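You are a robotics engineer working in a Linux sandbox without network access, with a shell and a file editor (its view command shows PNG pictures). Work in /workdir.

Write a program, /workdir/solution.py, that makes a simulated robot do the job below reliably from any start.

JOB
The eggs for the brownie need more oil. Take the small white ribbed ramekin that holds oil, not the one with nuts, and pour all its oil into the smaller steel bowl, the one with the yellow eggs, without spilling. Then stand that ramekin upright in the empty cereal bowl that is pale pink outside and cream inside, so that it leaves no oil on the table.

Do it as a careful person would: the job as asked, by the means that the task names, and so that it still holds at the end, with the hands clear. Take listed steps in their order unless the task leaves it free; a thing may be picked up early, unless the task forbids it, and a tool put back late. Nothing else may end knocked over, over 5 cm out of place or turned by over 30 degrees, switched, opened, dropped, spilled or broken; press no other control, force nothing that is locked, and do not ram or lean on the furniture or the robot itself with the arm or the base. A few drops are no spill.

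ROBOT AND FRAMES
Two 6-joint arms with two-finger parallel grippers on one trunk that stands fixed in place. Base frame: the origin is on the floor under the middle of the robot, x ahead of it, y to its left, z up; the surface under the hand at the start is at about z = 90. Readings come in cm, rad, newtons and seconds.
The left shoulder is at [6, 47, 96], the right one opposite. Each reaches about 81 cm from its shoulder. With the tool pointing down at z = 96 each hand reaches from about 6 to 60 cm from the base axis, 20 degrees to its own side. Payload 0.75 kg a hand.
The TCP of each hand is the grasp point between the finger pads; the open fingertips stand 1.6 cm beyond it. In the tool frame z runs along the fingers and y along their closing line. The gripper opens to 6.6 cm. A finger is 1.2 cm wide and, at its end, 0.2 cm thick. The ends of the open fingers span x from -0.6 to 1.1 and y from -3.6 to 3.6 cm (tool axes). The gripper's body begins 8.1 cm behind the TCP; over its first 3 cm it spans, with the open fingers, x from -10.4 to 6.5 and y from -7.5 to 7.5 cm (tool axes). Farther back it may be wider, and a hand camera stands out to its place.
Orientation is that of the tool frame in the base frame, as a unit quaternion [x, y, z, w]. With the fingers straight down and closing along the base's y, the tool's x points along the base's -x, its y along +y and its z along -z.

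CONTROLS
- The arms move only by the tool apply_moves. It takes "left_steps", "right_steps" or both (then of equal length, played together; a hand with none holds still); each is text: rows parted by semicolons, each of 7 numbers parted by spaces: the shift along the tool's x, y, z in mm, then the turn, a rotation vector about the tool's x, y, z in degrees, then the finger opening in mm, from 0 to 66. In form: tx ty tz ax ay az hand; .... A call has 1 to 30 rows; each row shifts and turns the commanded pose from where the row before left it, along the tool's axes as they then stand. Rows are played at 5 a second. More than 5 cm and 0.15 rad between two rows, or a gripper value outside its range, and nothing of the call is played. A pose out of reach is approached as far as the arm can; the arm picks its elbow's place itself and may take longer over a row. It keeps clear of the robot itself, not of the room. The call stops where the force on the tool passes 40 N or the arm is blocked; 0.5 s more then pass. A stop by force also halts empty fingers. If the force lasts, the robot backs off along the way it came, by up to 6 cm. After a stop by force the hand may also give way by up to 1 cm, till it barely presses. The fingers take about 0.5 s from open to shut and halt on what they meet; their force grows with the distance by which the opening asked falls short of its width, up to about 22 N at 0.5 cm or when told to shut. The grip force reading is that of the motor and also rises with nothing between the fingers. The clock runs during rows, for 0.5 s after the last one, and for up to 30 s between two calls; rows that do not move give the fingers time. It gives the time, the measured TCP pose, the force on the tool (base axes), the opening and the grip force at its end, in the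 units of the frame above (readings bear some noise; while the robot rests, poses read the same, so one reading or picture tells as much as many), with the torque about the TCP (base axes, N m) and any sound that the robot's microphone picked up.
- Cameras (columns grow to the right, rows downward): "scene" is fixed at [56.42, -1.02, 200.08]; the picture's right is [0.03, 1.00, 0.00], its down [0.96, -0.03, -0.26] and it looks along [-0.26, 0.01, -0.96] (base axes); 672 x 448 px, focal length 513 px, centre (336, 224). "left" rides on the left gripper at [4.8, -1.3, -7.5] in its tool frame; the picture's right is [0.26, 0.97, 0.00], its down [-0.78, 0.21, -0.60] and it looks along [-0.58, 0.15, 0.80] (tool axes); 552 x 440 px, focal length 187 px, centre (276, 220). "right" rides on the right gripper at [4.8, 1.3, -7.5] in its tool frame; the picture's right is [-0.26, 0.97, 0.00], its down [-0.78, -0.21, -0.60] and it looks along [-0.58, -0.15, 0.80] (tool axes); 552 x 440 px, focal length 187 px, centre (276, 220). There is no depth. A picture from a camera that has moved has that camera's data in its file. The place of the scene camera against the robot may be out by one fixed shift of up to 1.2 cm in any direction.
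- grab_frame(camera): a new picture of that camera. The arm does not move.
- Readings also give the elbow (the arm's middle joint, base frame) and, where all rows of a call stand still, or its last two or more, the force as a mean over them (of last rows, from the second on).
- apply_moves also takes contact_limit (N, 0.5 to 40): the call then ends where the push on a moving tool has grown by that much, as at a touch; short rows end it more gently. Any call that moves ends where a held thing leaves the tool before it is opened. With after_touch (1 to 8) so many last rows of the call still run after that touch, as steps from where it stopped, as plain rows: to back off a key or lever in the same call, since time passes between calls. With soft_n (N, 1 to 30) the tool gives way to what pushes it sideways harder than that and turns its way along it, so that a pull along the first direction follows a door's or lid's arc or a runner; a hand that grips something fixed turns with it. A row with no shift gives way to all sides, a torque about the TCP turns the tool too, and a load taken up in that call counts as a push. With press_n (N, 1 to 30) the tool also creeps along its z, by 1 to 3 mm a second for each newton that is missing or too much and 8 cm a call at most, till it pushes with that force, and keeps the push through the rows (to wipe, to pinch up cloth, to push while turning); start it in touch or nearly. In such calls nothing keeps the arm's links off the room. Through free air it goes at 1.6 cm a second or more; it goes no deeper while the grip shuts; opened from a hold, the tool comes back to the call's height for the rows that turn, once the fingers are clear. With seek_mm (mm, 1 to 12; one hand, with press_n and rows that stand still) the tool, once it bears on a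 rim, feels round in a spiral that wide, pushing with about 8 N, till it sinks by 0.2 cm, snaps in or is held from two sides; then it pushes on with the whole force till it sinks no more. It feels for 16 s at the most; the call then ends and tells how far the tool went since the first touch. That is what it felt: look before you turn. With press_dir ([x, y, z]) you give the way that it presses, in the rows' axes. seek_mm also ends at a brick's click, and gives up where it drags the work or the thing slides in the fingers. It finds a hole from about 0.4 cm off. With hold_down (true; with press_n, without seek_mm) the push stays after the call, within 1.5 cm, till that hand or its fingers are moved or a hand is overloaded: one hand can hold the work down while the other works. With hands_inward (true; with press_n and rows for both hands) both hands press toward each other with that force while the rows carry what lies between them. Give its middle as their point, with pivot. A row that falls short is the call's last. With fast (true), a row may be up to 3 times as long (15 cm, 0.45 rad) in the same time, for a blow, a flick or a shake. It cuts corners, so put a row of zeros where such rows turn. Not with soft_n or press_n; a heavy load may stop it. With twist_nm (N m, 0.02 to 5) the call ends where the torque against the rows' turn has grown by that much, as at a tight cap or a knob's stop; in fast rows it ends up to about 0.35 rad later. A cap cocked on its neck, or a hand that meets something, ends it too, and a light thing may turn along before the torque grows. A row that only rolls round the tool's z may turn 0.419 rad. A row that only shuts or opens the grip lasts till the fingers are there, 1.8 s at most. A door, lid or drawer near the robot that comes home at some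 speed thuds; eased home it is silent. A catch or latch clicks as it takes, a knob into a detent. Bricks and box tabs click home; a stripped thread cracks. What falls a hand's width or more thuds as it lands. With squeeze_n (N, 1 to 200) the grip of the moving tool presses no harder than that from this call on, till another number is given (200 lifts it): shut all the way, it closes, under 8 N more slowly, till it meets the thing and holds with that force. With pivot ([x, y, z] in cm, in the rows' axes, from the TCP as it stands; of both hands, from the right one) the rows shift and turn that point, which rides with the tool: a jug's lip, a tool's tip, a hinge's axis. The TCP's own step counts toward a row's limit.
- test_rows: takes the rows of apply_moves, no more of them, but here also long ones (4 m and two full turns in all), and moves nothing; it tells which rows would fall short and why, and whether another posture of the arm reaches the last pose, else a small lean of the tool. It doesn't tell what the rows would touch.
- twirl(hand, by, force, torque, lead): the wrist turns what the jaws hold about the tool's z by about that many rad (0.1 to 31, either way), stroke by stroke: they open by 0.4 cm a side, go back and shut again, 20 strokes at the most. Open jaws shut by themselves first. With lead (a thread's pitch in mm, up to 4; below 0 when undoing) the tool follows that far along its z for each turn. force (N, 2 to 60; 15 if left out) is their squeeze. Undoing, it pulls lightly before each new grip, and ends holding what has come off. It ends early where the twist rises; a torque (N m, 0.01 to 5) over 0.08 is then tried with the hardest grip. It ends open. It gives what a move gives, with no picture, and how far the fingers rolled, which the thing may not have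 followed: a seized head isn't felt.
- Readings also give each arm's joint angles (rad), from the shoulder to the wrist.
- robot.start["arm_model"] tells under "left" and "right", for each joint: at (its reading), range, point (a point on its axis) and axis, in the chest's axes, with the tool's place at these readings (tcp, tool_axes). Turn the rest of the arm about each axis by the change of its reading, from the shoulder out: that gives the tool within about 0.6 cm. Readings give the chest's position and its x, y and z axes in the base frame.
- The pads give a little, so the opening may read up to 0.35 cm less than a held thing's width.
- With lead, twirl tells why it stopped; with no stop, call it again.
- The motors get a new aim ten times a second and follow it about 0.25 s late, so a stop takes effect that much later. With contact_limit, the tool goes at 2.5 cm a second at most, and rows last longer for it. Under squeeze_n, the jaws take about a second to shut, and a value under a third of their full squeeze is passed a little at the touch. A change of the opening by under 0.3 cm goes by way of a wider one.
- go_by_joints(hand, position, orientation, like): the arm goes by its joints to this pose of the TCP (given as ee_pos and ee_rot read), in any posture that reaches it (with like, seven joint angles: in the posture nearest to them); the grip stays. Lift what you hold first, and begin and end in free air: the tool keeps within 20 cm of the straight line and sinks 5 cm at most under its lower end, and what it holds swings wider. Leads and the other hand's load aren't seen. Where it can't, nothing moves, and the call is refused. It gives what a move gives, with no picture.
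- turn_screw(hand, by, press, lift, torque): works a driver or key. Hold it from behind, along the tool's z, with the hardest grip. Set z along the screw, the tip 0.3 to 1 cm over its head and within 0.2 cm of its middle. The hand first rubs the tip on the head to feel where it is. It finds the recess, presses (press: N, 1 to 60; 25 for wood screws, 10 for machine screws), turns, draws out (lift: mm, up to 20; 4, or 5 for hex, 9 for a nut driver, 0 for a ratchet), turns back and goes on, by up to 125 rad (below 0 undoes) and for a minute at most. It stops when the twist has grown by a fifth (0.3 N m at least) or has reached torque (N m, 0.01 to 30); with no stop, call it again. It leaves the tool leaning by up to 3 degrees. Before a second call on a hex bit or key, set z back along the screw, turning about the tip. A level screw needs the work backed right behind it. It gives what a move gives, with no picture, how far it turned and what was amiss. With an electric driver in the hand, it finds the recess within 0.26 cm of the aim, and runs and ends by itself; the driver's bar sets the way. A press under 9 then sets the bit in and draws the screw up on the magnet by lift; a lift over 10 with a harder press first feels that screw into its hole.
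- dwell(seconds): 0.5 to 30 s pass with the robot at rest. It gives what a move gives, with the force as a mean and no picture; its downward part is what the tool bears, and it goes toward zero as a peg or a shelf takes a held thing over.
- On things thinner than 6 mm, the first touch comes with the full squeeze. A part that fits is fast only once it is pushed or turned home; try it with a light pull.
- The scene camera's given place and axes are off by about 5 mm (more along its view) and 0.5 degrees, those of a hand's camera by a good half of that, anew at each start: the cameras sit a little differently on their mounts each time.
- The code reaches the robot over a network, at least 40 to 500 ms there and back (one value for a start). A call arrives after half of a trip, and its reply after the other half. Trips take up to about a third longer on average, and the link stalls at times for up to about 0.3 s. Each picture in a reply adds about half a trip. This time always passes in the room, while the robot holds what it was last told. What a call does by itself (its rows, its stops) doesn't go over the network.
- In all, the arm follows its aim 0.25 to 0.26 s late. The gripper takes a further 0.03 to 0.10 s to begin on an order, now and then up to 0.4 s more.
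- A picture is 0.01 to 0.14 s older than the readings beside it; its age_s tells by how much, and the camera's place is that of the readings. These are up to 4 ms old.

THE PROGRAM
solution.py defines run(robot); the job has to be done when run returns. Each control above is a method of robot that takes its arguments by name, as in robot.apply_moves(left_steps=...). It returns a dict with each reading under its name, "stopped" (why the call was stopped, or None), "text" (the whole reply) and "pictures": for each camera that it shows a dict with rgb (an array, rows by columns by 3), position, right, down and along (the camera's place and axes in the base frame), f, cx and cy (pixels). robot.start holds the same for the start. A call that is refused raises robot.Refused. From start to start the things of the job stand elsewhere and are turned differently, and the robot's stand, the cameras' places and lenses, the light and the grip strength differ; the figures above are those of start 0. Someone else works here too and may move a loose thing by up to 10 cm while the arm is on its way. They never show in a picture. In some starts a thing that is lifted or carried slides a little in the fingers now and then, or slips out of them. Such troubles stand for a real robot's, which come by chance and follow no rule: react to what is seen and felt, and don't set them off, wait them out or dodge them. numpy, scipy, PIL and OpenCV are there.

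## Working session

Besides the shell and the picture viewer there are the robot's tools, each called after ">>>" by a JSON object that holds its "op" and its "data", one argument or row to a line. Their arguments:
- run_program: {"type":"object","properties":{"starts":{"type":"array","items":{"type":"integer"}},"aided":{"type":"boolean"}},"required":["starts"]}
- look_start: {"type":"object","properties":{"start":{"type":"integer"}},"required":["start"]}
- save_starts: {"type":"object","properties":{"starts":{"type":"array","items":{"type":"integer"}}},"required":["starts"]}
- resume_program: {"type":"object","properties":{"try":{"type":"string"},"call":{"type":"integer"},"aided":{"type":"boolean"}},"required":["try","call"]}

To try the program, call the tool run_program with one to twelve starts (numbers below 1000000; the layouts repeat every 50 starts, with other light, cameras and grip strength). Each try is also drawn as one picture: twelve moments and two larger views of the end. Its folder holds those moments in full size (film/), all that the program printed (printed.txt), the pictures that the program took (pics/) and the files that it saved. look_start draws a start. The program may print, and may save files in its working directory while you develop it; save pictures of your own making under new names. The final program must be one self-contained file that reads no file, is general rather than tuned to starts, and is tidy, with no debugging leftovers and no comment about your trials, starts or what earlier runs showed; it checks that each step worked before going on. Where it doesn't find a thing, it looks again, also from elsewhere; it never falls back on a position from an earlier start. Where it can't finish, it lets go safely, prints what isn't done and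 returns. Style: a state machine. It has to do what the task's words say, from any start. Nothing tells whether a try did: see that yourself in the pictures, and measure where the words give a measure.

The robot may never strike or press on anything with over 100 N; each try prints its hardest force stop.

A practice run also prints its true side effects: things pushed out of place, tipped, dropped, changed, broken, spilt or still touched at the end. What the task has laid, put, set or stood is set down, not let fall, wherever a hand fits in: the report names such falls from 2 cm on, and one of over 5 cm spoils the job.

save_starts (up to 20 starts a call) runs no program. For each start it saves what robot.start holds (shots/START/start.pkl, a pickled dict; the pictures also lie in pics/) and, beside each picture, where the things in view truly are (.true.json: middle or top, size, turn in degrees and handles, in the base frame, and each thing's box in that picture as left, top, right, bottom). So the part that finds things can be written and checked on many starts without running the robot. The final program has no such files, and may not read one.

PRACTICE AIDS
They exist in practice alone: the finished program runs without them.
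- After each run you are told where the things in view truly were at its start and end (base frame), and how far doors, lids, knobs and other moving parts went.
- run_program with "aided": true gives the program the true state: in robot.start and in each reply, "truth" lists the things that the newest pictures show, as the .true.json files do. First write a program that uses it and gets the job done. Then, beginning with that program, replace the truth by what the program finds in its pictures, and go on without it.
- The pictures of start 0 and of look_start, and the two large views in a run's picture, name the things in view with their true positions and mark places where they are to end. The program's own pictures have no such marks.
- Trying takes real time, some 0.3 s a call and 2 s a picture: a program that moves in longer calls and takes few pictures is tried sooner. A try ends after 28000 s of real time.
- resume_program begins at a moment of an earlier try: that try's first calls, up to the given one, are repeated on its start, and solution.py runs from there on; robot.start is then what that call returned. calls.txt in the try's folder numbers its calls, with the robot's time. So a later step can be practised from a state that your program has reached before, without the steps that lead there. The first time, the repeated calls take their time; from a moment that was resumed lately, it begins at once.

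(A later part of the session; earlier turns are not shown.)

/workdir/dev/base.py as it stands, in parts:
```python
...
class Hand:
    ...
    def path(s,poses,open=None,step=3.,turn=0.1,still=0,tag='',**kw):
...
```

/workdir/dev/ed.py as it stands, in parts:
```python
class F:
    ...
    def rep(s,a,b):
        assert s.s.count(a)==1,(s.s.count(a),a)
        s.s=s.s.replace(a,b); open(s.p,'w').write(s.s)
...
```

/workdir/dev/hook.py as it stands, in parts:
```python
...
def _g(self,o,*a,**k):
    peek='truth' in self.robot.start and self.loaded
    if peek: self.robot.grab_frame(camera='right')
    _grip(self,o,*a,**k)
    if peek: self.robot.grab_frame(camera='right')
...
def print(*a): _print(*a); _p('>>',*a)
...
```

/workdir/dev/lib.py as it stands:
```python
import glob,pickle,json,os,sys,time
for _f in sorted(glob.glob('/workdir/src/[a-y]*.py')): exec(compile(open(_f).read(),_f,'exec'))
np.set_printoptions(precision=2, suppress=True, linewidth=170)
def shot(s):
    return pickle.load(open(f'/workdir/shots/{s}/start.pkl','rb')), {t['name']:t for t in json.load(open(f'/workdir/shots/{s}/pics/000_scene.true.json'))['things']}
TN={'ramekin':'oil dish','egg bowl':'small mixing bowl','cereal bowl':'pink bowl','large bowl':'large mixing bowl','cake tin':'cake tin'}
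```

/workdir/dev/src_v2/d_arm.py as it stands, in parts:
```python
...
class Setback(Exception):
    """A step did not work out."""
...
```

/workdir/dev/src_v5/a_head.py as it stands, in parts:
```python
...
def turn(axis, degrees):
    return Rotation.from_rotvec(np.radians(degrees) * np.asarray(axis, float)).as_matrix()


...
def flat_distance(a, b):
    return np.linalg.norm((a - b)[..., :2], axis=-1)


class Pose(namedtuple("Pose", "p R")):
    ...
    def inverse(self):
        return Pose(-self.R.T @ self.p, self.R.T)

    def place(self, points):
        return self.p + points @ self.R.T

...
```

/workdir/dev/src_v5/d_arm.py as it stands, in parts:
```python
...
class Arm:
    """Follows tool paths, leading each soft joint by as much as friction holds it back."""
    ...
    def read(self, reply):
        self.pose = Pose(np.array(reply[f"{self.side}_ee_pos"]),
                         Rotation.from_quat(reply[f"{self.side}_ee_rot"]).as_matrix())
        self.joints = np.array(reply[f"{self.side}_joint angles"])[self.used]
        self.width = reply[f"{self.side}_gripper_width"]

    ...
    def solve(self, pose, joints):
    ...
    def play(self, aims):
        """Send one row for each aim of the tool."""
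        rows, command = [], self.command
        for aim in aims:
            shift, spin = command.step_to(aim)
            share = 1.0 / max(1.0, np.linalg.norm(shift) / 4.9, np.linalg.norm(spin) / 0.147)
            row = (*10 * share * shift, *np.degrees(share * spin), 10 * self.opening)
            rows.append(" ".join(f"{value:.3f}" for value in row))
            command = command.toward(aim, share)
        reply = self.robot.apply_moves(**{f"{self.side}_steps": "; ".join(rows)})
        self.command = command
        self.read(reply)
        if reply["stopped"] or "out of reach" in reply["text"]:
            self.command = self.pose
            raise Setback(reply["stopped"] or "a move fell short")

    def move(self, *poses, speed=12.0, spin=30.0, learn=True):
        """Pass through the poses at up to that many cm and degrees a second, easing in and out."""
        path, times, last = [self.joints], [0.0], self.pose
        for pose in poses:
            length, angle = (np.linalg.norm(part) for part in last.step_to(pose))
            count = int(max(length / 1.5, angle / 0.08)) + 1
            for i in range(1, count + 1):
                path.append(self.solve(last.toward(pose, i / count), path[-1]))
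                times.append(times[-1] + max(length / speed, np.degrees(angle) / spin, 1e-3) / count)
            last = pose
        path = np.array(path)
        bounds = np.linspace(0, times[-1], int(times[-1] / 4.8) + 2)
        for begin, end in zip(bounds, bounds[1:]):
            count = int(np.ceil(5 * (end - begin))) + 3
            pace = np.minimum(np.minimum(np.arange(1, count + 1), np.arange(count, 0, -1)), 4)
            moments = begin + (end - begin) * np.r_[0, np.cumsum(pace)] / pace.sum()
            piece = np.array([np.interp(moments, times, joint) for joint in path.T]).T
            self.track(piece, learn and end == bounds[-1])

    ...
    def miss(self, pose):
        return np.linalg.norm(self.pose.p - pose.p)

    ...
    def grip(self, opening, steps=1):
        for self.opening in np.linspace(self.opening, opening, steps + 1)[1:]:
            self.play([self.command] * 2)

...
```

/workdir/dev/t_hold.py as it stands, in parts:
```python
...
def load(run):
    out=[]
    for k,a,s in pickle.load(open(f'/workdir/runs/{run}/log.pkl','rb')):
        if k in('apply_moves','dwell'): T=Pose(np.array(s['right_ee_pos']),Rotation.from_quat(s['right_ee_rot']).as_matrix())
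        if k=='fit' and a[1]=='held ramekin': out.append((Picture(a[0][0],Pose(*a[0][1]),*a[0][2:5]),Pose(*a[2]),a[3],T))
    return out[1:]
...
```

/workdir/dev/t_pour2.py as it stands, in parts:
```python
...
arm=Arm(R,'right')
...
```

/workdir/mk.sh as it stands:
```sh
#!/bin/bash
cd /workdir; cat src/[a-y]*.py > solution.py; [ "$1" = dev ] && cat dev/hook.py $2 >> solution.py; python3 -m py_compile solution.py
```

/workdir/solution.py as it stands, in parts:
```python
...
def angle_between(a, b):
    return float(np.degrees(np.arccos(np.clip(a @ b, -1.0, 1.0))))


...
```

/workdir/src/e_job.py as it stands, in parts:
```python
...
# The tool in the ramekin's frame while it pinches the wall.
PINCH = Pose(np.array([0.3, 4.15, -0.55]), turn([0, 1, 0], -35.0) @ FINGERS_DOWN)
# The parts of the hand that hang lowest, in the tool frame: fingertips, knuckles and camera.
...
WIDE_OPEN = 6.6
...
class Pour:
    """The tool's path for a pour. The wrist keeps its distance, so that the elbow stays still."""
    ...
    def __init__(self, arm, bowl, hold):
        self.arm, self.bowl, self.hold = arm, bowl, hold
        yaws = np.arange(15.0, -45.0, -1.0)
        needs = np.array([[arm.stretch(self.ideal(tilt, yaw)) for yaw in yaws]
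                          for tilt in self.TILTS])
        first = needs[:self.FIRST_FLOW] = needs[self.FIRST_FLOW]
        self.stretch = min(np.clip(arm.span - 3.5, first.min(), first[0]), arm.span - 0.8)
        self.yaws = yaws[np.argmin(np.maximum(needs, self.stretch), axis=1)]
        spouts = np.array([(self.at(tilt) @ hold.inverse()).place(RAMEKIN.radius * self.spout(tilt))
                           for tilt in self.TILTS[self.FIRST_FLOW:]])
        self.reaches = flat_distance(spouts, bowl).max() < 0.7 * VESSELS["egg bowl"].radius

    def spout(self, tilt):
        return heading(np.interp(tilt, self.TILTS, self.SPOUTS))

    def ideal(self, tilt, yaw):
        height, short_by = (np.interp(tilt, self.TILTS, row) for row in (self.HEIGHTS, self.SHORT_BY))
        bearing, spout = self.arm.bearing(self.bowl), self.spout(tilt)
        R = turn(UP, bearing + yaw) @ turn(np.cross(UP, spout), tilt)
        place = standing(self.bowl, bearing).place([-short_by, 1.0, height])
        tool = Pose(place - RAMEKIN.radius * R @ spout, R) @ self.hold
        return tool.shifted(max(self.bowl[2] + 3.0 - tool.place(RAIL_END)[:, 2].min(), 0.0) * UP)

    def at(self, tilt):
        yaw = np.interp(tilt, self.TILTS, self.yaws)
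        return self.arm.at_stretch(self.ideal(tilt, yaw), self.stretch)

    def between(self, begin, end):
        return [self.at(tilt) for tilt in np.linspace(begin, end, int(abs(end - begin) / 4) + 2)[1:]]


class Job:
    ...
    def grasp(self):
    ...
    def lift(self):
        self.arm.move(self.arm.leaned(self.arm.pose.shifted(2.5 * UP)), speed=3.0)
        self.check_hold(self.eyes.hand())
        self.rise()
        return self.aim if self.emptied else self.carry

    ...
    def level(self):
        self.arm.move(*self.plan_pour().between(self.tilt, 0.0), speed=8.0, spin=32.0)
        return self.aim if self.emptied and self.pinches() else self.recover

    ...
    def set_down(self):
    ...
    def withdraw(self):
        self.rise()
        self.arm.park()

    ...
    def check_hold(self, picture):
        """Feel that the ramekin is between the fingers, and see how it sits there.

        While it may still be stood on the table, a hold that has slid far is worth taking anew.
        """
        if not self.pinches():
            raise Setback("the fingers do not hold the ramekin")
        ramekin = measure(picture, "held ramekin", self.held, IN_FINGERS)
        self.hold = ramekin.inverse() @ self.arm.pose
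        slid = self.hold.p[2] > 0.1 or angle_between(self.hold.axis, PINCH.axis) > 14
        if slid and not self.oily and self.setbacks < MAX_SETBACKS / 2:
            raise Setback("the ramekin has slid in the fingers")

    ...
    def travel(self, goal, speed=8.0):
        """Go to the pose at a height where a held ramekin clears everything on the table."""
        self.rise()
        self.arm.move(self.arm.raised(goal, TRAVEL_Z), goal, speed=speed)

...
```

View /workdir/runs/017_start100/film.png

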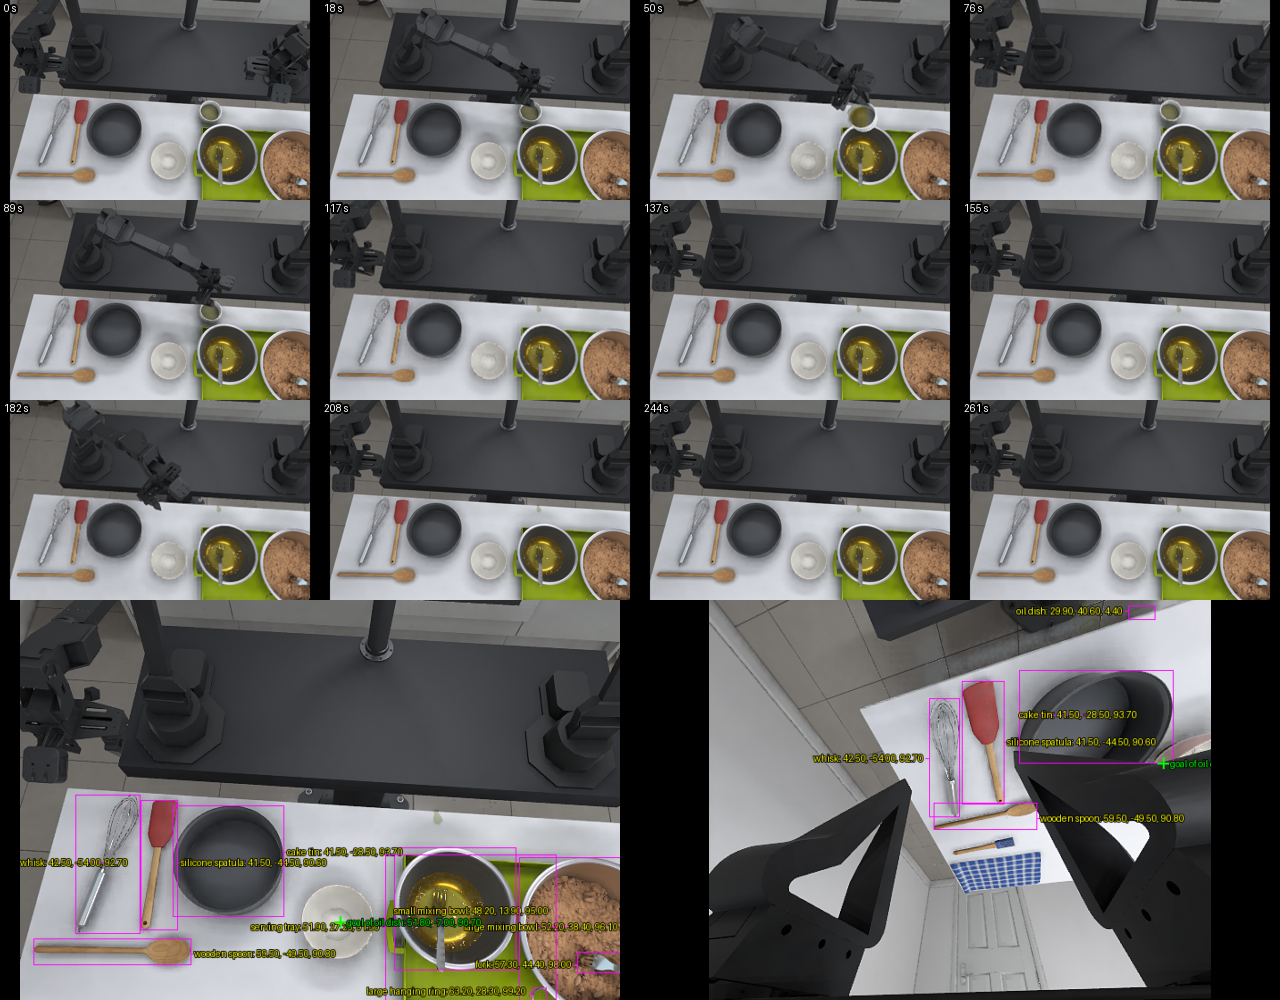

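```bash
cd /workdir/dev && python3 - <<'E'
from lib import *
import re
for r in sorted(glob.glob('/workdir/runs/0[01]*')):
    if not os.path.exists(r+'/log.pkl') or r.split('/')[-1]<'009': continue
    log=pickle.load(open(r+'/log.pkl','rb'))
    tr=open(r+'/trace.txt').read()
    out=[];closed=False;prev=None
    for k,a,s in log:
        if k=='apply_moves' and 'right_steps' in a:
            op=float(a['right_steps'].split()[-1])
            if op==0 and not closed: out.append('| w%.2f F%.0f'%(s['right_gripper_width'],s['right_finger_force'])); z0=s['right_ee_pos'][2]; t0=s['t']; lost=False
            closed=op==0
        if k in('apply_moves','dwell') and closed and s['right_gripper_width']<0.15 and not lost: out.append('LOST dz%.1f dt%.1f'%(s['right_ee_pos'][2]-z0,s['t']-t0)); lost=True
    hz=[float(m.split()[2]) for m in re.findall(r'hold \[([^\]]*)\]',tr)]
    hp=[float(m.split()[0]) for m in re.findall(r'hold \[[^\]]*\] \[([^\]]*)\]',tr)]
    print(r.split('/')[-1],*out,' z',hz[:1],hz[-1:],'p',hp[-1:])
E
```

```text
009_start0 | w0.61 F21  z [] [] p []
009_start14 | w0.47 F33  z [] [] p []
009_start3 | w0.76 F33  z [] [] p []
009_start5  z [] [] p []
010_start14 | w0.72 F33  z [-0.68] [-0.6] p [-10.0]
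010_start3 | w0.74 F33  z [-0.64] [-0.54] p [-1.3]
010_start5 | w0.64 F31  z [-0.72] [-0.26] p [-15.2]
011_start0 | w0.64 F22  z [-0.39] [-0.06] p [-1.2]
011_start1 | w0.54 F27  z [-0.45] [-0.04] p [1.2]
011_start12 | w0.72 F33 LOST dz3.2 dt4.3 | w0.58 F31 LOST dz4.2 dt4.7  z [-0.76] [0.04] p [2.8]
011_start18 | w0.63 F31  z [-0.42] [-0.32] p [-2.2]
011_start6 | w0.73 F26  z [-0.62] [-0.34] p [0.6]
011_start7  z [] [] p []
012_start12  z [] [] p []
012_start15  z [] [] p []
012_start2 | w0.63 F28  z [-0.71] [-0.71] p [-2.0]
012_start7 | w0.62 F33  z [-0.71] [-0.54] p [-5.6]
013_start12 | w0.74 F33 LOST dz7.6 dt7.9 | w0.67 F33  z [-0.87] [-0.66] p [-11.0]
013_start15 | w0.65 F25 LOST dz3.2 dt3.7 | w0.54 F25  z [-0.59] [0.79] p [-15.7]
013_start19 | w0.61 F31  z [-0.85] [-0.16] p [-17.2]
013_start8 | w0.74 F33  z [-1.19] [-0.9] p [-1.0]
014_start10 | w0.60 F21 | w0.68 F17 | w0.72 F21 | w0.85 F21 | w0.70 F16 | w0.66 F3 | w0.63 F4 | w0.70 F21 | w0.71 F17 | w1.08 F21  z [-0.77] [0.15] p [2.9]
014_start11 | w0.62 F33  z [-0.99] [-0.82] p [-15.5]
014_start13 | w0.51 F33 | w0.58 F33  z [-0.69] [-0.67] p [-2.1]
014_start9 | w0.67 F25  z [-0.62] [-0.54] p [-3.4]
015_start11 | w0.60 F33  z [-0.82] [-0.56] p [-13.0]
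015_start16 | w0.55 F33  z [-0.72] [-0.6] p [-11.3]
015_start17 | w0.71 F25  z [-0.63] [-0.6] p [-2.1]
015_start53 | w0.71 F33  z [-0.75] [-0.74] p [-2.0]
016_start103 | w0.74 F22 | w0.68 F18  z [-0.79] [-0.69] p [-6.4]
016_start59 | w0.76 F21  z [-0.93] [-0.88] p [-5.2]
016_start60 | w0.70 F33  z [-0.74] [-0.64] p [-1.6]
016_start63 | w0.63 F33 | w0.52 F33 | w0.53 F33  z [-0.83] [-0.72] p [-1.8]
017_start100 | w0.65 F31 | w0.65 F31 LOST dz12.1 dt6.5  z [-0.32] [-0.39] p [-1.7]
017_start112 | w0.73 F33  z [-0.84] [-0.86] p [-1.5]
017_start116 | w0.65 F32  z [-0.52] [-0.41] p [-2.0]
017_start118 | w0.76 F20  z [-1.07] [-0.63] p [-21.9]
017_start50 | w0.68 F33  z [-0.79] [-0.67] p [-6.6]
017_start51 | w0.68 F33  z [-0.9] [-0.79] p [-2.8]
017_start58 | w0.75 F31  z [-0.84] [-0.74] p [-5.1]
017_start62 | w0.75 F24  z [-0.91] [-0.88] p [-2.1]
017_start65 | w0.59 F33  z [-0.65] [-0.61] p [-2.0]
017_start68 | w0.66 F33  z [-0.63] [-0.53] p [-2.6]
```

```bash
cd /workdir && python3 - <<'E'
import sys; sys.path.insert(0,'dev')
from ed import F
f=F('src/e_job.py')
f.rep('[0.3, 4.15, -0.55]','[0.3, 4.15, -0.7]')
f.rep('self.hold.p[2] > 0.1 or angle_between(self.hold.axis, PINCH.axis) > 14','self.hold.p[2] > 0.6 or angle_between(self.hold.axis, PINCH.axis) > 19')
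f.rep('''        height, short_by = (np.interp(tilt, self.TILTS, row) for row in (self.HEIGHTS, self.SHORT_BY))
''','''        height = np.interp(tilt, self.TILTS, self.HEIGHTS)
        short_by = np.interp(tilt, self.TILTS, self.SHORT_BY)
''')
f.rep('''        return [self.at(tilt) for tilt in np.linspace(begin, end, int(abs(end - begin) / 4) + 2)[1:]]''','''        tilts = np.linspace(begin, end, int(abs(end - begin) / 4) + 2)
        return [self.at(tilt) for tilt in tilts[1:]]''')
f.rep('''        first = needs[:self.FIRST_FLOW] = needs[self.FIRST_FLOW]
''','''        # Before the oil flows, the ramekin need not be over the bowl yet.
        first = needs[:self.FIRST_FLOW] = needs[self.FIRST_FLOW]
''')
f.rep('''    def ideal(self, tilt, yaw):
''','''    def ideal(self, tilt, yaw):
        """The tool's pose at that tilt, if the arm reached everywhere."""
''')
f=F('src/d_arm.py')
f.rep('''            count = int(max(length / 1.5, angle / 0.08)) + 1
''','''            count = int(max(length / 1.5, angle / 0.08)) + 1
            seconds = max(length / speed, np.degrees(angle) / spin, 1e-3)
''')
f.rep('times[-1] + max(length / speed, np.degrees(angle) / spin, 1e-3) / count','times[-1] + seconds / count')
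f.rep('''        for self.opening in np.linspace(self.opening, opening, steps + 1)[1:]:
            self.play''','''        for width in np.linspace(self.opening, opening, steps + 1)[1:]:
            self.opening = width
            self.play''')
E
./mk.sh && awk 'length>100{print FILENAME": "FNR": "length}' solution.py; python3 -m pyflakes solution.py 2>&1 | head; python3 -m pycodestyle --max-line-length=100 solution.py 2>&1 | head; sed -n '/^class Job/,$p' solution.py
```

```text
solution.py: 188: 101
python3.13: No module named pyflakes
python3.13: No module named pycodestyle
class Job:
    """A state machine: each state does one step, checks it, and returns the next state."""

    def __init__(self, robot):
        self.robot = robot
        self.arm, self.idle_arm = Arm(robot, "right"), Arm(robot, "left")
        self.eyes = Eyes(robot, self.arm)
        self.places = {}            # where each vessel was last seen from above
        self.offset = np.zeros(3)   # from such a place to where the arm's readings have it
        self.stand = None           # where the ramekin stands, or last stood
        self.hold = None            # the tool in the ramekin's frame, while it is held
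        self.seat = None            # where the ramekin is to stand in the cereal bowl
        self.oily = False           # oil has run over its lip, so it would mark the table
        self.emptied = False        # it has been held mouth down over the eggs
        self.drained = False        # no oil showed in it then
        self.seated = False         # it was seen upright in the cereal bowl
        self.setbacks = self.seatings = 0

    def run(self):
        state = self.survey
        while state:
            try:
                state = state()
            except (Setback, self.robot.Refused) as trouble:
                print(f"{state.__name__}: {trouble}")
                self.setbacks += 1
                state = self.recover if self.setbacks < MAX_SETBACKS + 4 else None
        if not self.drained:
            print("Not done: the oil has not all been poured into the egg bowl.")
        if not self.seated:
            print("Not done: the ramekin was not seen standing upright in the cereal bowl.")

    # ------------------------------------------------------------ states

    def survey(self):
        """Find the vessels with the scene camera or, failing that, with the hand camera."""
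        self.idle_arm.park()
        self.withdraw()
        self.arm.grip(WIDE_OPEN)
        needed = {self.ramekin_name} | (set() if self.emptied else {"egg bowl", "cereal bowl"})
        others = {name for name in VESSELS if "ramekin" not in name}
        found = set()
        for picture in self.overviews():
            found |= {name for name in (needed | others) - found if self.spot(name, picture)}
            if needed <= found:
                return self.approach
        raise Setback(f"no camera shows the {' or the '.join(sorted(needed - found))}")

    def approach(self):
        """Come down over the ramekin in two stages, measuring it at each."""
        centre = self.places[self.ramekin_name]
        bearing = self.best_bearing(centre)
        ramekin = standing(centre, bearing)
        self.travel(self.viewpoint(ramekin, 8.0), speed=12.0)
        ramekin = self.sight_ramekin(ramekin, bearing, ROUGH)
        self.arm.settle(self.viewpoint(ramekin, 4.5), 0.5)
        self.stand = self.sight_ramekin(ramekin, bearing, CLOSE)
        self.offset = np.clip(self.stand.p - centre, -1.8, 1.8)
        return self.grasp

    def grasp(self):
        pinch = self.stand @ PINCH
        over = pinch.shifted(3.2 * self.stand.axis)
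        self.arm.grip(1.6 if self.emptied else 3.0)
        self.arm.settle(self.arm.leaned(over), 0.4)
        if flat_distance(self.arm.pose.p, over.p) > 0.7:
            raise Setback("the fingers did not get over the ramekin's wall")
        self.arm.move(pinch.shifted(0.3 * UP), speed=3.0, learn=False)
        if self.arm.miss(pinch) > 1.3:
            raise Setback("the fingers did not get astride the ramekin's wall")
        self.arm.settle(pinch, 0.25)
        self.arm.grip(0.0, steps=3)
        if not self.pinches():
            raise Setback("the fingers did not close on the ramekin's wall")
        self.hold, self.arm.loaded = PINCH, True
        return self.lift

    def lift(self):
        self.arm.move(self.arm.leaned(self.arm.pose.shifted(2.5 * UP)), speed=3.0)
        self.check_hold(self.eyes.hand())
        self.rise()
        return self.aim if self.emptied else self.carry

    def carry(self):
        """Bring the ramekin to the egg bowl, and follow the bowl if it has been moved."""
        plan = self.checked_plan()
        self.travel(plan.at(0.0))
        self.relocate("egg bowl")
        return self.pour if flat_distance(self.located("egg bowl"), plan.bowl) < 1.5 else self.carry

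    def pour(self):
        """Tip the ramekin slowly, stopping short of the flow to see how it sits in the fingers."""
        plan = self.plan_pour()
        self.arm.move(plan.at(0.0), *plan.between(0.0, 20.0), speed=6.0, spin=18.0)
        for tilt in (80.0, Pour.TILTS[-1]):
            plan = self.checked_plan()
            self.oily = True
            self.arm.move(*plan.between(self.tilt, tilt), speed=6.0, spin=12.0)
        return self.drain

    def drain(self):
        """Hold the ramekin mouth down till no more oil shows in it."""
        for _ in range(4):
            self.arm.read(self.robot.dwell(seconds=5.0))
            picture = self.eyes.hand()
            self.check_hold(picture)
            if self.tilt < 105:
                raise Setback("the ramekin is not mouth down")
            self.drained = mouth_colours(picture, self.held, RAMEKIN.radius)["yellow"] < 0.02
            if self.drained:
                break
        self.emptied = True
        return self.level

    def level(self):
        self.arm.move(*self.plan_pour().between(self.tilt, 0.0), speed=8.0, spin=32.0)
        return self.aim if self.emptied and self.pinches() else self.recover

    def aim(self):
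        """Hover over the cereal bowl, and measure it and the ramekin in the same pictures."""
        self.spot("cereal bowl", self.eyes.scene())
        centre = self.located("cereal bowl")
        bearing = self.best_bearing(centre)
        bowl = standing(centre, bearing)
        self.travel(self.viewpoint(bowl, 9.0))
        bowl = self.sight_bowl(bowl, bearing, ROUGH)
        self.arm.settle(self.viewpoint(bowl, 6.5), 0.4)
        bowl = self.sight_bowl(bowl, bearing, CLOSE)
        self.seat = bowl.shifted(0.15 * bowl.axis)
        return self.set_down

    def set_down(self):
        self.lower_to(self.seat)
        if self.arm.miss(self.seat @ self.hold) > 0.8:
            raise Setback("the ramekin did not get down to its seat")
        self.stand = self.held
        self.let_go()
        self.seatings += 1
        return self.verify

    def verify(self):
        """See that the ramekin stands upright at the bottom of the bowl, or else take it anew."""
        self.stand = measure(self.eyes.hand(), "empty ramekin", self.stand, CLOSE)
        self.seated = (angle_between(self.stand.axis, self.seat.axis) < 8.0
                       and self.stand.p[2] < self.seat.p[2] + 1.0)
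        return self.withdraw if self.seated or self.seatings >= MAX_SEATINGS else self.grasp

    def recover(self):
        """Take the job up from what the hand now holds, or wind it down after many setbacks."""
        spent = self.setbacks >= MAX_SETBACKS
        if self.hold is None or not self.pinches() or self.arm.miss(self.stand @ self.hold) < 1.3:
            self.let_go()
            finished = spent or self.seated or self.seatings >= MAX_SEATINGS
            return self.withdraw if finished else self.survey
        if self.oily and self.tilt > 30:
            return self.level
        if spent or not self.oily:
            return self.put_back
        if not self.emptied:
            return self.carry
        self.relocate("cereal bowl")
        return self.aim

    def put_back(self):
        """Stand the ramekin where it was picked up, to take it anew or to give up."""
        if flat_distance(self.held.p, self.stand.p) > 2.0:
            self.travel((self.stand @ self.hold).shifted(7.0 * UP))
        self.lower_to(self.stand)
        self.let_go()
        return self.recover

    def withdraw(self):
        self.rise()
        self.arm.park()

    # ------------------------------------------------------------ what the states share

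    @property
    def ramekin_name(self):
        return "empty ramekin" if self.emptied else "full ramekin"

    @property
    def held(self):
        return self.arm.pose @ self.hold.inverse()

    @property
    def tilt(self):
        return angle_between(self.held.axis, UP)

    def located(self, name):
        return self.places[name] + self.offset

    def pinches(self):
        return 0.15 < self.arm.width < 1.5

    def check_hold(self, picture):
        """Feel that the ramekin is between the fingers, and see how it sits there.

        While it may still be stood on the table, a hold that has slid far is worth taking anew.
        """
        if not self.pinches():
            raise Setback("the fingers do not hold the ramekin")
        ramekin = measure(picture, "held ramekin", self.held, IN_FINGERS)
        self.hold = ramekin.inverse() @ self.arm.pose
        slid = self.hold.p[2] > 0.6 or angle_between(self.hold.axis, PINCH.axis) > 19
        if slid and not self.oily and self.setbacks < MAX_SETBACKS / 2:
            raise Setback("the ramekin has slid in the fingers")

    def overviews(self):
        yield self.eyes.scene()
        yield self.eyes.scene()
        for bearing in (20.0, 35.0, 50.0, 65.0):
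            place = self.arm.shoulder + 48.0 * heading(bearing) + 20.0 * UP
            self.arm.move(Pose(place, turn(UP, bearing) @ turn([0, 1, 0], -20.0) @ FINGERS_DOWN))
            yield self.eyes.hand()

    def spot(self, name, picture):
        """Note where the picture shows a vessel, and tell whether it does."""
        centre = find(picture, name, self.places.get(name))
        if centre is not None:
            self.places[name] = centre
        return centre is not None

    def relocate(self, name):
        """See where a bowl stands now. If the arm hides it, go aside and look again."""
        if not self.spot(name, self.eyes.scene()):
            aside = np.r_[self.arm.shoulder[:2] + [34.0, 0.0], TRAVEL_Z + 2.0]
            self.travel(standing(aside, 0.0) @ self.hold)
            if not self.spot(name, self.eyes.scene()):
                raise Setback(f"the scene camera does not show the {name}")

    def sight_ramekin(self, ramekin, bearing, spread):
        name = self.ramekin_name
        last_seen = self.places[name]
        if self.spot(name, self.eyes.scene()) and flat_distance(self.places[name], last_seen) > 1.0:
            raise Setback("the ramekin has been moved")
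        ramekin = measure(self.eyes.hand(), name, ramekin, spread)
        return standing(ramekin.p, bearing, ramekin.axis)

    def sight_bowl(self, bowl, bearing, spread):
        picture = self.eyes.hand()
        self.check_hold(picture)
        picture = picture.behind(self.held.place(RAMEKIN_BODY))
        bowl = measure(picture, "cereal bowl", bowl, spread, least_score=0.47)
        return standing(bowl.p, bearing, bowl.axis)

    def best_bearing(self, centre):
        """The bearing from which the hand, at a ramekin there, has room and reaches best."""
        def rating(bearing):
            tool = standing(centre, bearing) @ (self.hold or PINCH)
            parts = tool.place(LOW_PARTS)
            gaps = [np.maximum(flat_distance(parts, rim) - VESSELS[name].radius, (parts - rim) @ UP)
                    for name, rim in self.places.items()
                    if "ramekin" not in name and flat_distance(centre, rim) > 4.0]
            return np.min(gaps, initial=1.0), -max(self.arm.stretch(tool), self.arm.easy_stretch)

        return max(self.arm.bearing(centre) + np.array([0, -15, 15, -30, 30, -45, 45]), key=rating)

    def viewpoint(self, vessel, height):
        """The tool that high over its place at a vessel, drawn back to see the near rim."""
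        hold = self.hold or PINCH
        back = 3.4 * max(hold.axis[0] - 0.36, 0.0) * (height - 4.5)
        return self.arm.leaned(vessel @ hold.shifted(np.array([-back, 0.0, height])))

    def plan_pour(self):
        return Pour(self.arm, self.located("egg bowl"), self.hold)

    def checked_plan(self):
        self.check_hold(self.eyes.hand())
        plan = self.plan_pour()
        if not plan.reaches and self.tilt < Pour.TILTS[Pour.FIRST_FLOW]:
            raise Setback("held like this, the ramekin does not reach over the egg bowl")
        return plan

    def rise(self):
        if self.arm.pose.p[2] < TRAVEL_Z - 2.0:
            self.arm.move(self.arm.raised(self.arm.pose, TRAVEL_Z), speed=6.0)
        self.arm.bend()

    def travel(self, goal, speed=8.0):
        """Go to the pose at a height where a held ramekin clears everything on the table."""
        self.rise()
        self.arm.move(self.arm.raised(goal, TRAVEL_Z), goal, speed=speed)

    def lower_to(self, seat):
        over, near, goal = (self.arm.leaned(seat @ self.hold.shifted(height * UP))
                            for height in (3.0, 1.2, 0.0))
        self.arm.move(over, speed=4.0)
        self.arm.settle(near, 0.25)
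        self.arm.move(goal, speed=2.0, learn=False)

    def let_go(self):
        """Open the fingers only a little, as there may be no more room, and draw them upward."""
        if self.arm.opening < 1.0:
            self.arm.grip(min(self.arm.width + 0.5, WIDE_OPEN))
        self.hold, self.arm.loaded = None, False
        if self.arm.pose.p[2] < TABLE_Z + 9.0:
            self.arm.move(self.arm.leaned(self.arm.pose.shifted(5.5 * UP)), speed=3.0, learn=False)


def run(robot):
    Job(robot).run()
```

```bash
cd /workdir && python3 - <<'E'
import sys; sys.path.insert(0,'dev')
from ed import F
f=F('src/d_arm.py')
f.rep('''            raise Setback(reply["stopped"] or "a move fell short")
''','''            raise Setback(reply["stopped"] or "a move fell short")
        self.check_load()

    def wait(self, seconds):
        self.read(self.robot.dwell(seconds=seconds))
        self.check_load()

    def pinches(self):
        return 0.15 < self.width < 1.5

    def check_load(self):
        if self.loaded and not self.pinches():
            raise Setback("the fingers have lost what they held")
''')
f=F('src/e_job.py')
f.rep('self.arm.read(self.robot.dwell(seconds=5.0))','self.arm.wait(5.0)')
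f.rep('return self.aim if self.emptied and self.pinches() else self.recover','return self.aim if self.emptied else self.recover')
f.rep('''    def pinches(self):
        return 0.15 < self.arm.width < 1.5

''','')
f.rep('''        """Feel that the ramekin is between the fingers, and see how it sits there.
''','''        """See how the ramekin sits in the fingers.
''')
f.rep('''        if not self.pinches():
            raise Setback("the fingers do not hold the ramekin")
''','')
f.rep('''        if not self.pinches():
            raise Setback("the fingers did not close''','''        if not self.arm.pinches():
            raise Setback("the fingers did not close''')
f.rep('''        if self.hold is None or not self.pinches() or self.arm.miss(self.stand @ self.hold) < 1.3:
''','''        holding = self.hold is not None and self.arm.pinches()
        if not holding or self.arm.miss(self.stand @ self.hold) < 1.3:
''')
f.rep('''        if self.arm.opening < 1.0:
            self.arm.grip(min(self.arm.width + 0.5, WIDE_OPEN))
        self.hold, self.arm.loaded = None, False
''','''        self.hold, self.arm.loaded = None, False
        if self.arm.opening == 0.0:
            self.arm.grip(min(self.arm.width + 0.5, WIDE_OPEN))
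''')
f.rep('''    def grasp(self):
''','''    def grasp(self):
        """Lower the fingers astride the ramekin's wall, and shut them on it."""
''')
f.rep('''    def lift(self):
''','''    def lift(self):
        """Lift the ramekin a little and, if it sits well, up to the height for travel."""
''')
f.rep('''    def level(self):
''','''    def level(self):
        """Turn the ramekin upright again along the way that it was tipped."""
''')
f.rep('''    def set_down(self):
''','''    def set_down(self):
        """Lower the ramekin to the bottom of the cereal bowl, and let go of it there."""
''')
f.rep('''    def withdraw(self):
''','''    def withdraw(self):
        """Take the empty hand clear of everything; no state follows."""
''')
f=F('dev/hook.py')
f.rep("and self.loaded","and self.opening==0")
E
sed -n 188p solution.py; cat dev/t_pour2.py
```

```text
    """The middle of the vessel's rim, or None. Where it was last seen, a part of its rim will do."""
from lib import *
class R: start=shot(5)[0]
arm=Arm(R,'right')
print('span',arm.span,'hand',arm.hand_length)
for bowl in ([48.2,3.9,99.6],[53.2,13.9,99.6]):
  for pitch in (5,-10):
    hold=Pose(PINCH.p,turn([0,1,0],-pitch)@PINCH.R)
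    b=np.array(bowl)
    try: P=Pour(arm,b,hold); print(P.reaches,end=" ")
    except Setback as e: print(bowl,pitch,e); continue
    print(bowl,pitch,'stretch %.1f'%P.stretch,P.yaws)
    for t in P.TILTS:
        T=P.at(t); H=T@hold.inverse(); sp=H.place(4.5*P.spout(t))
        pts=dict(tcp=[0,0,0],cam=[4.8,1.3,-7.5],bm=[0,-7.5,-9],bp=[0,7.5,-9],back=[-10.4,0,-9],wr=[0,0,-arm.hand_length])
        print('  ',t,'spout',(sp-b).round(1),'axis el %.0f'%np.degrees(np.arcsin(T.axis[2])),' '.join('%s r%.1f z%.1f'%(k,flat_distance(T.place(np.array(v)),b),T.place(np.array(v))[2]-b[2]) for k,v in pts.items()))
```

```bash
cd /workdir && sed -i 's/Where it was last seen, a part of its rim will do/Where it was last seen, part of the rim will do/' src/b_find.py && cd dev && cat > t_pour3.py <<'E'
from lib import *
class R: start=shot(5)[0]
arm=Arm(R,'right')
rng=np.array(R.start['arm_model']['right']['range'])[arm.used]; print(rng.T)
for bowl in ([48.2,3.9],[53.2,3.9],[48.2,8.9],[53.2,8.9],[48.2,13.9],[53.2,13.9]):
  for pitch in (3,-2,-10,-18,-24):
    hold=Pose(PINCH.p,turn([0,1,0],-pitch)@PINCH.R)
    b=np.array([*bowl,99.6])
    P=Pour(arm,b,hold)
    q=arm.joints; Q=[]; d=[]
    try:
      for t in np.arange(0,123,4):
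        T=P.at(t); q=arm.solve(T,q); Q.append(q)
    except Setback as e: print(e)
    for t in (45,60,80,100,122):
        H=P.at(t)@hold.inverse(); d.append(flat_distance(H.place(4.5*P.spout(t)),b))
    Q=np.array(Q)
    print(bowl,pitch,P.reaches,'%.1f'%P.stretch,'spout',np.round(d,1),'margin',np.minimum(Q.min(0)-rng[:,0],rng[:,1]-Q.max(0)))
E
python3 t_pour3.py
```

```text
[[-3.05 -1.82  0.03 -3.05 -1.83 -3.05]
 [ 3.05  1.22  3.11  3.05  2.2   3.05]]
[48.2, 3.9] 3 True 51.1 spout [2.5 1.8 1.3 1.2 1.4] margin [2.08 0.63 1.29 0.85 1.22 1.89]
[48.2, 3.9] -2 True 52.4 spout [2.5 1.8 1.3 1.4 1.3] margin [2.07 0.57 1.21 0.89 1.13 2.1 ]
[48.2, 3.9] -10 True 54.7 spout [2.5 1.8 1.3 1.3 1.4] margin [2.07 0.47 1.05 0.95 0.94 2.36]
[48.2, 3.9] -18 True 57.1 spout [2.3 1.7 1.3 1.3 1.3] margin [2.06 0.35 0.84 0.97 0.7  2.57]
[48.2, 3.9] -24 True 58.7 spout [2.1 1.7 1.2 1.3 1.2] margin [2.06 0.25 0.66 0.98 0.51 2.71]
[53.2, 3.9] 3 True 54.2 spout [2.5 1.7 1.4 1.3 1.2] margin [2.14 0.51 1.09 0.88 1.22 2.04]
[53.2, 3.9] -2 True 55.5 spout [2.5 1.7 1.4 1.2 1.3] margin [2.13 0.45 0.99 0.93 1.08 2.25]
[53.2, 3.9] -10 True 57.4 spout [2.3 1.7 1.2 1.4 1.2] margin [2.11 0.35 0.82 0.97 0.85 2.52]
[53.2, 3.9] -18 True 59.7 spout [2.2 1.8 1.3 1.4 1.1] margin [2.11 0.17 0.49 1.01 0.55 2.76]
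[53.2, 3.9] -24 True 59.8 spout [3.9 1.7 1.3 1.3 1.2] margin [2.12 0.16 0.49 0.97 0.44 2.91]
[48.2, 8.9] 3 True 54.8 spout [2.6 1.7 1.4 1.3 1.2] margin [2.04 0.49 1.04 0.89 1.21 2.08]
[48.2, 8.9] -2 True 56.0 spout [2.5 1.7 1.4 1.2 1.3] margin [2.03 0.42 0.94 0.94 1.06 2.29]
[48.2, 8.9] -10 True 57.9 spout [2.3 1.7 1.2 1.4 1.2] margin [2.01 0.31 0.75 0.98 0.83 2.56]
[48.2, 8.9] -18 True 59.8 spout [2.7 1.7 1.3 1.3 1.3] margin [2.01 0.17 0.49 1.01 0.55 2.81]
[48.2, 8.9] -24 True 59.8 spout [4.5 1.7 1.4 1.2 1.4] margin [2.02 0.16 0.49 0.97 0.44 2.91]
[53.2, 8.9] 3 True 57.6 spout [2.5 1.7 1.3 1.3 1.4] margin [2.08 0.36 0.8  0.97 1.12 2.3 ]
[53.2, 8.9] -2 True 58.7 spout [2.4 1.7 1.3 1.2 1.3] margin [2.08 0.28 0.66 1.01 0.95 2.52]
[53.2, 8.9] -10 True 59.8 spout [3.3 1.8 1.3 1.4 1.3] margin [2.07 0.18 0.49 1.02 0.71 2.82]
[53.2, 8.9] -18 True 59.8 spout [5.6 2.2 1.4 1.3 2.5] margin [2.07 0.17 0.49 0.98 0.55 2.63]
[53.2, 8.9] -24 False 59.8 spout [7.5 3.5 1.3 1.2 4.2] margin [2.08 0.16 0.49 0.96 0.44 2.51]
[48.2, 13.9] 3 True 58.4 spout [2.5 1.7 1.3 1.3 1.4] margin [1.98 0.3  0.7  1.01 1.08 2.39]
[48.2, 13.9] -2 True 59.6 spout [2.4 1.7 1.3 1.3 1.4] margin [1.98 0.21 0.52 1.06 0.89 2.61]
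[48.2, 13.9] -10 True 59.8 spout [4.1 1.8 1.4 1.2 1.3] margin [1.98 0.18 0.49 1.   0.71 2.93]
[48.2, 13.9] -18 True 59.8 spout [6.5 3.1 1.4 1.3 3.4] margin [1.98 0.17 0.49 0.98 0.55 2.63]
[48.2, 13.9] -24 False 59.8 spout [8.4 4.4 1.4 1.3 5.1] margin [1.98 0.16 0.49 0.96 0.44 2.51]
[53.2, 13.9] 3 True 59.8 spout [3.9 2.3 1.4 1.3 1.3] margin [2.04 0.2  0.49 1.04 0.98 2.76]
[53.2, 13.9] -2 True 59.8 spout [5.  3.  1.4 1.4 2.2] margin [2.04 0.19 0.49 1.01 0.88 2.84]
[53.2, 13.9] -10 False 59.8 spout [7.  4.4 1.6 1.3 4. ] margin [2.04 0.18 0.49 0.99 0.71 2.33]
[53.2, 13.9] -18 False 59.8 spout [9.4 6.  2.3 2.1 6.2] margin [2.04 0.17 0.49 0.97 0.55 2.59]
[53.2, 13.9] -24 False 59.8 spout [11.4  7.3  3.2  3.4  8. ] margin [2.04 0.16 0.49 0.96 0.44 2.51]
```

```bash
cd /workdir && ./mk.sh dev && cp -r src dev/src_v6
```

```text
(no output)
```

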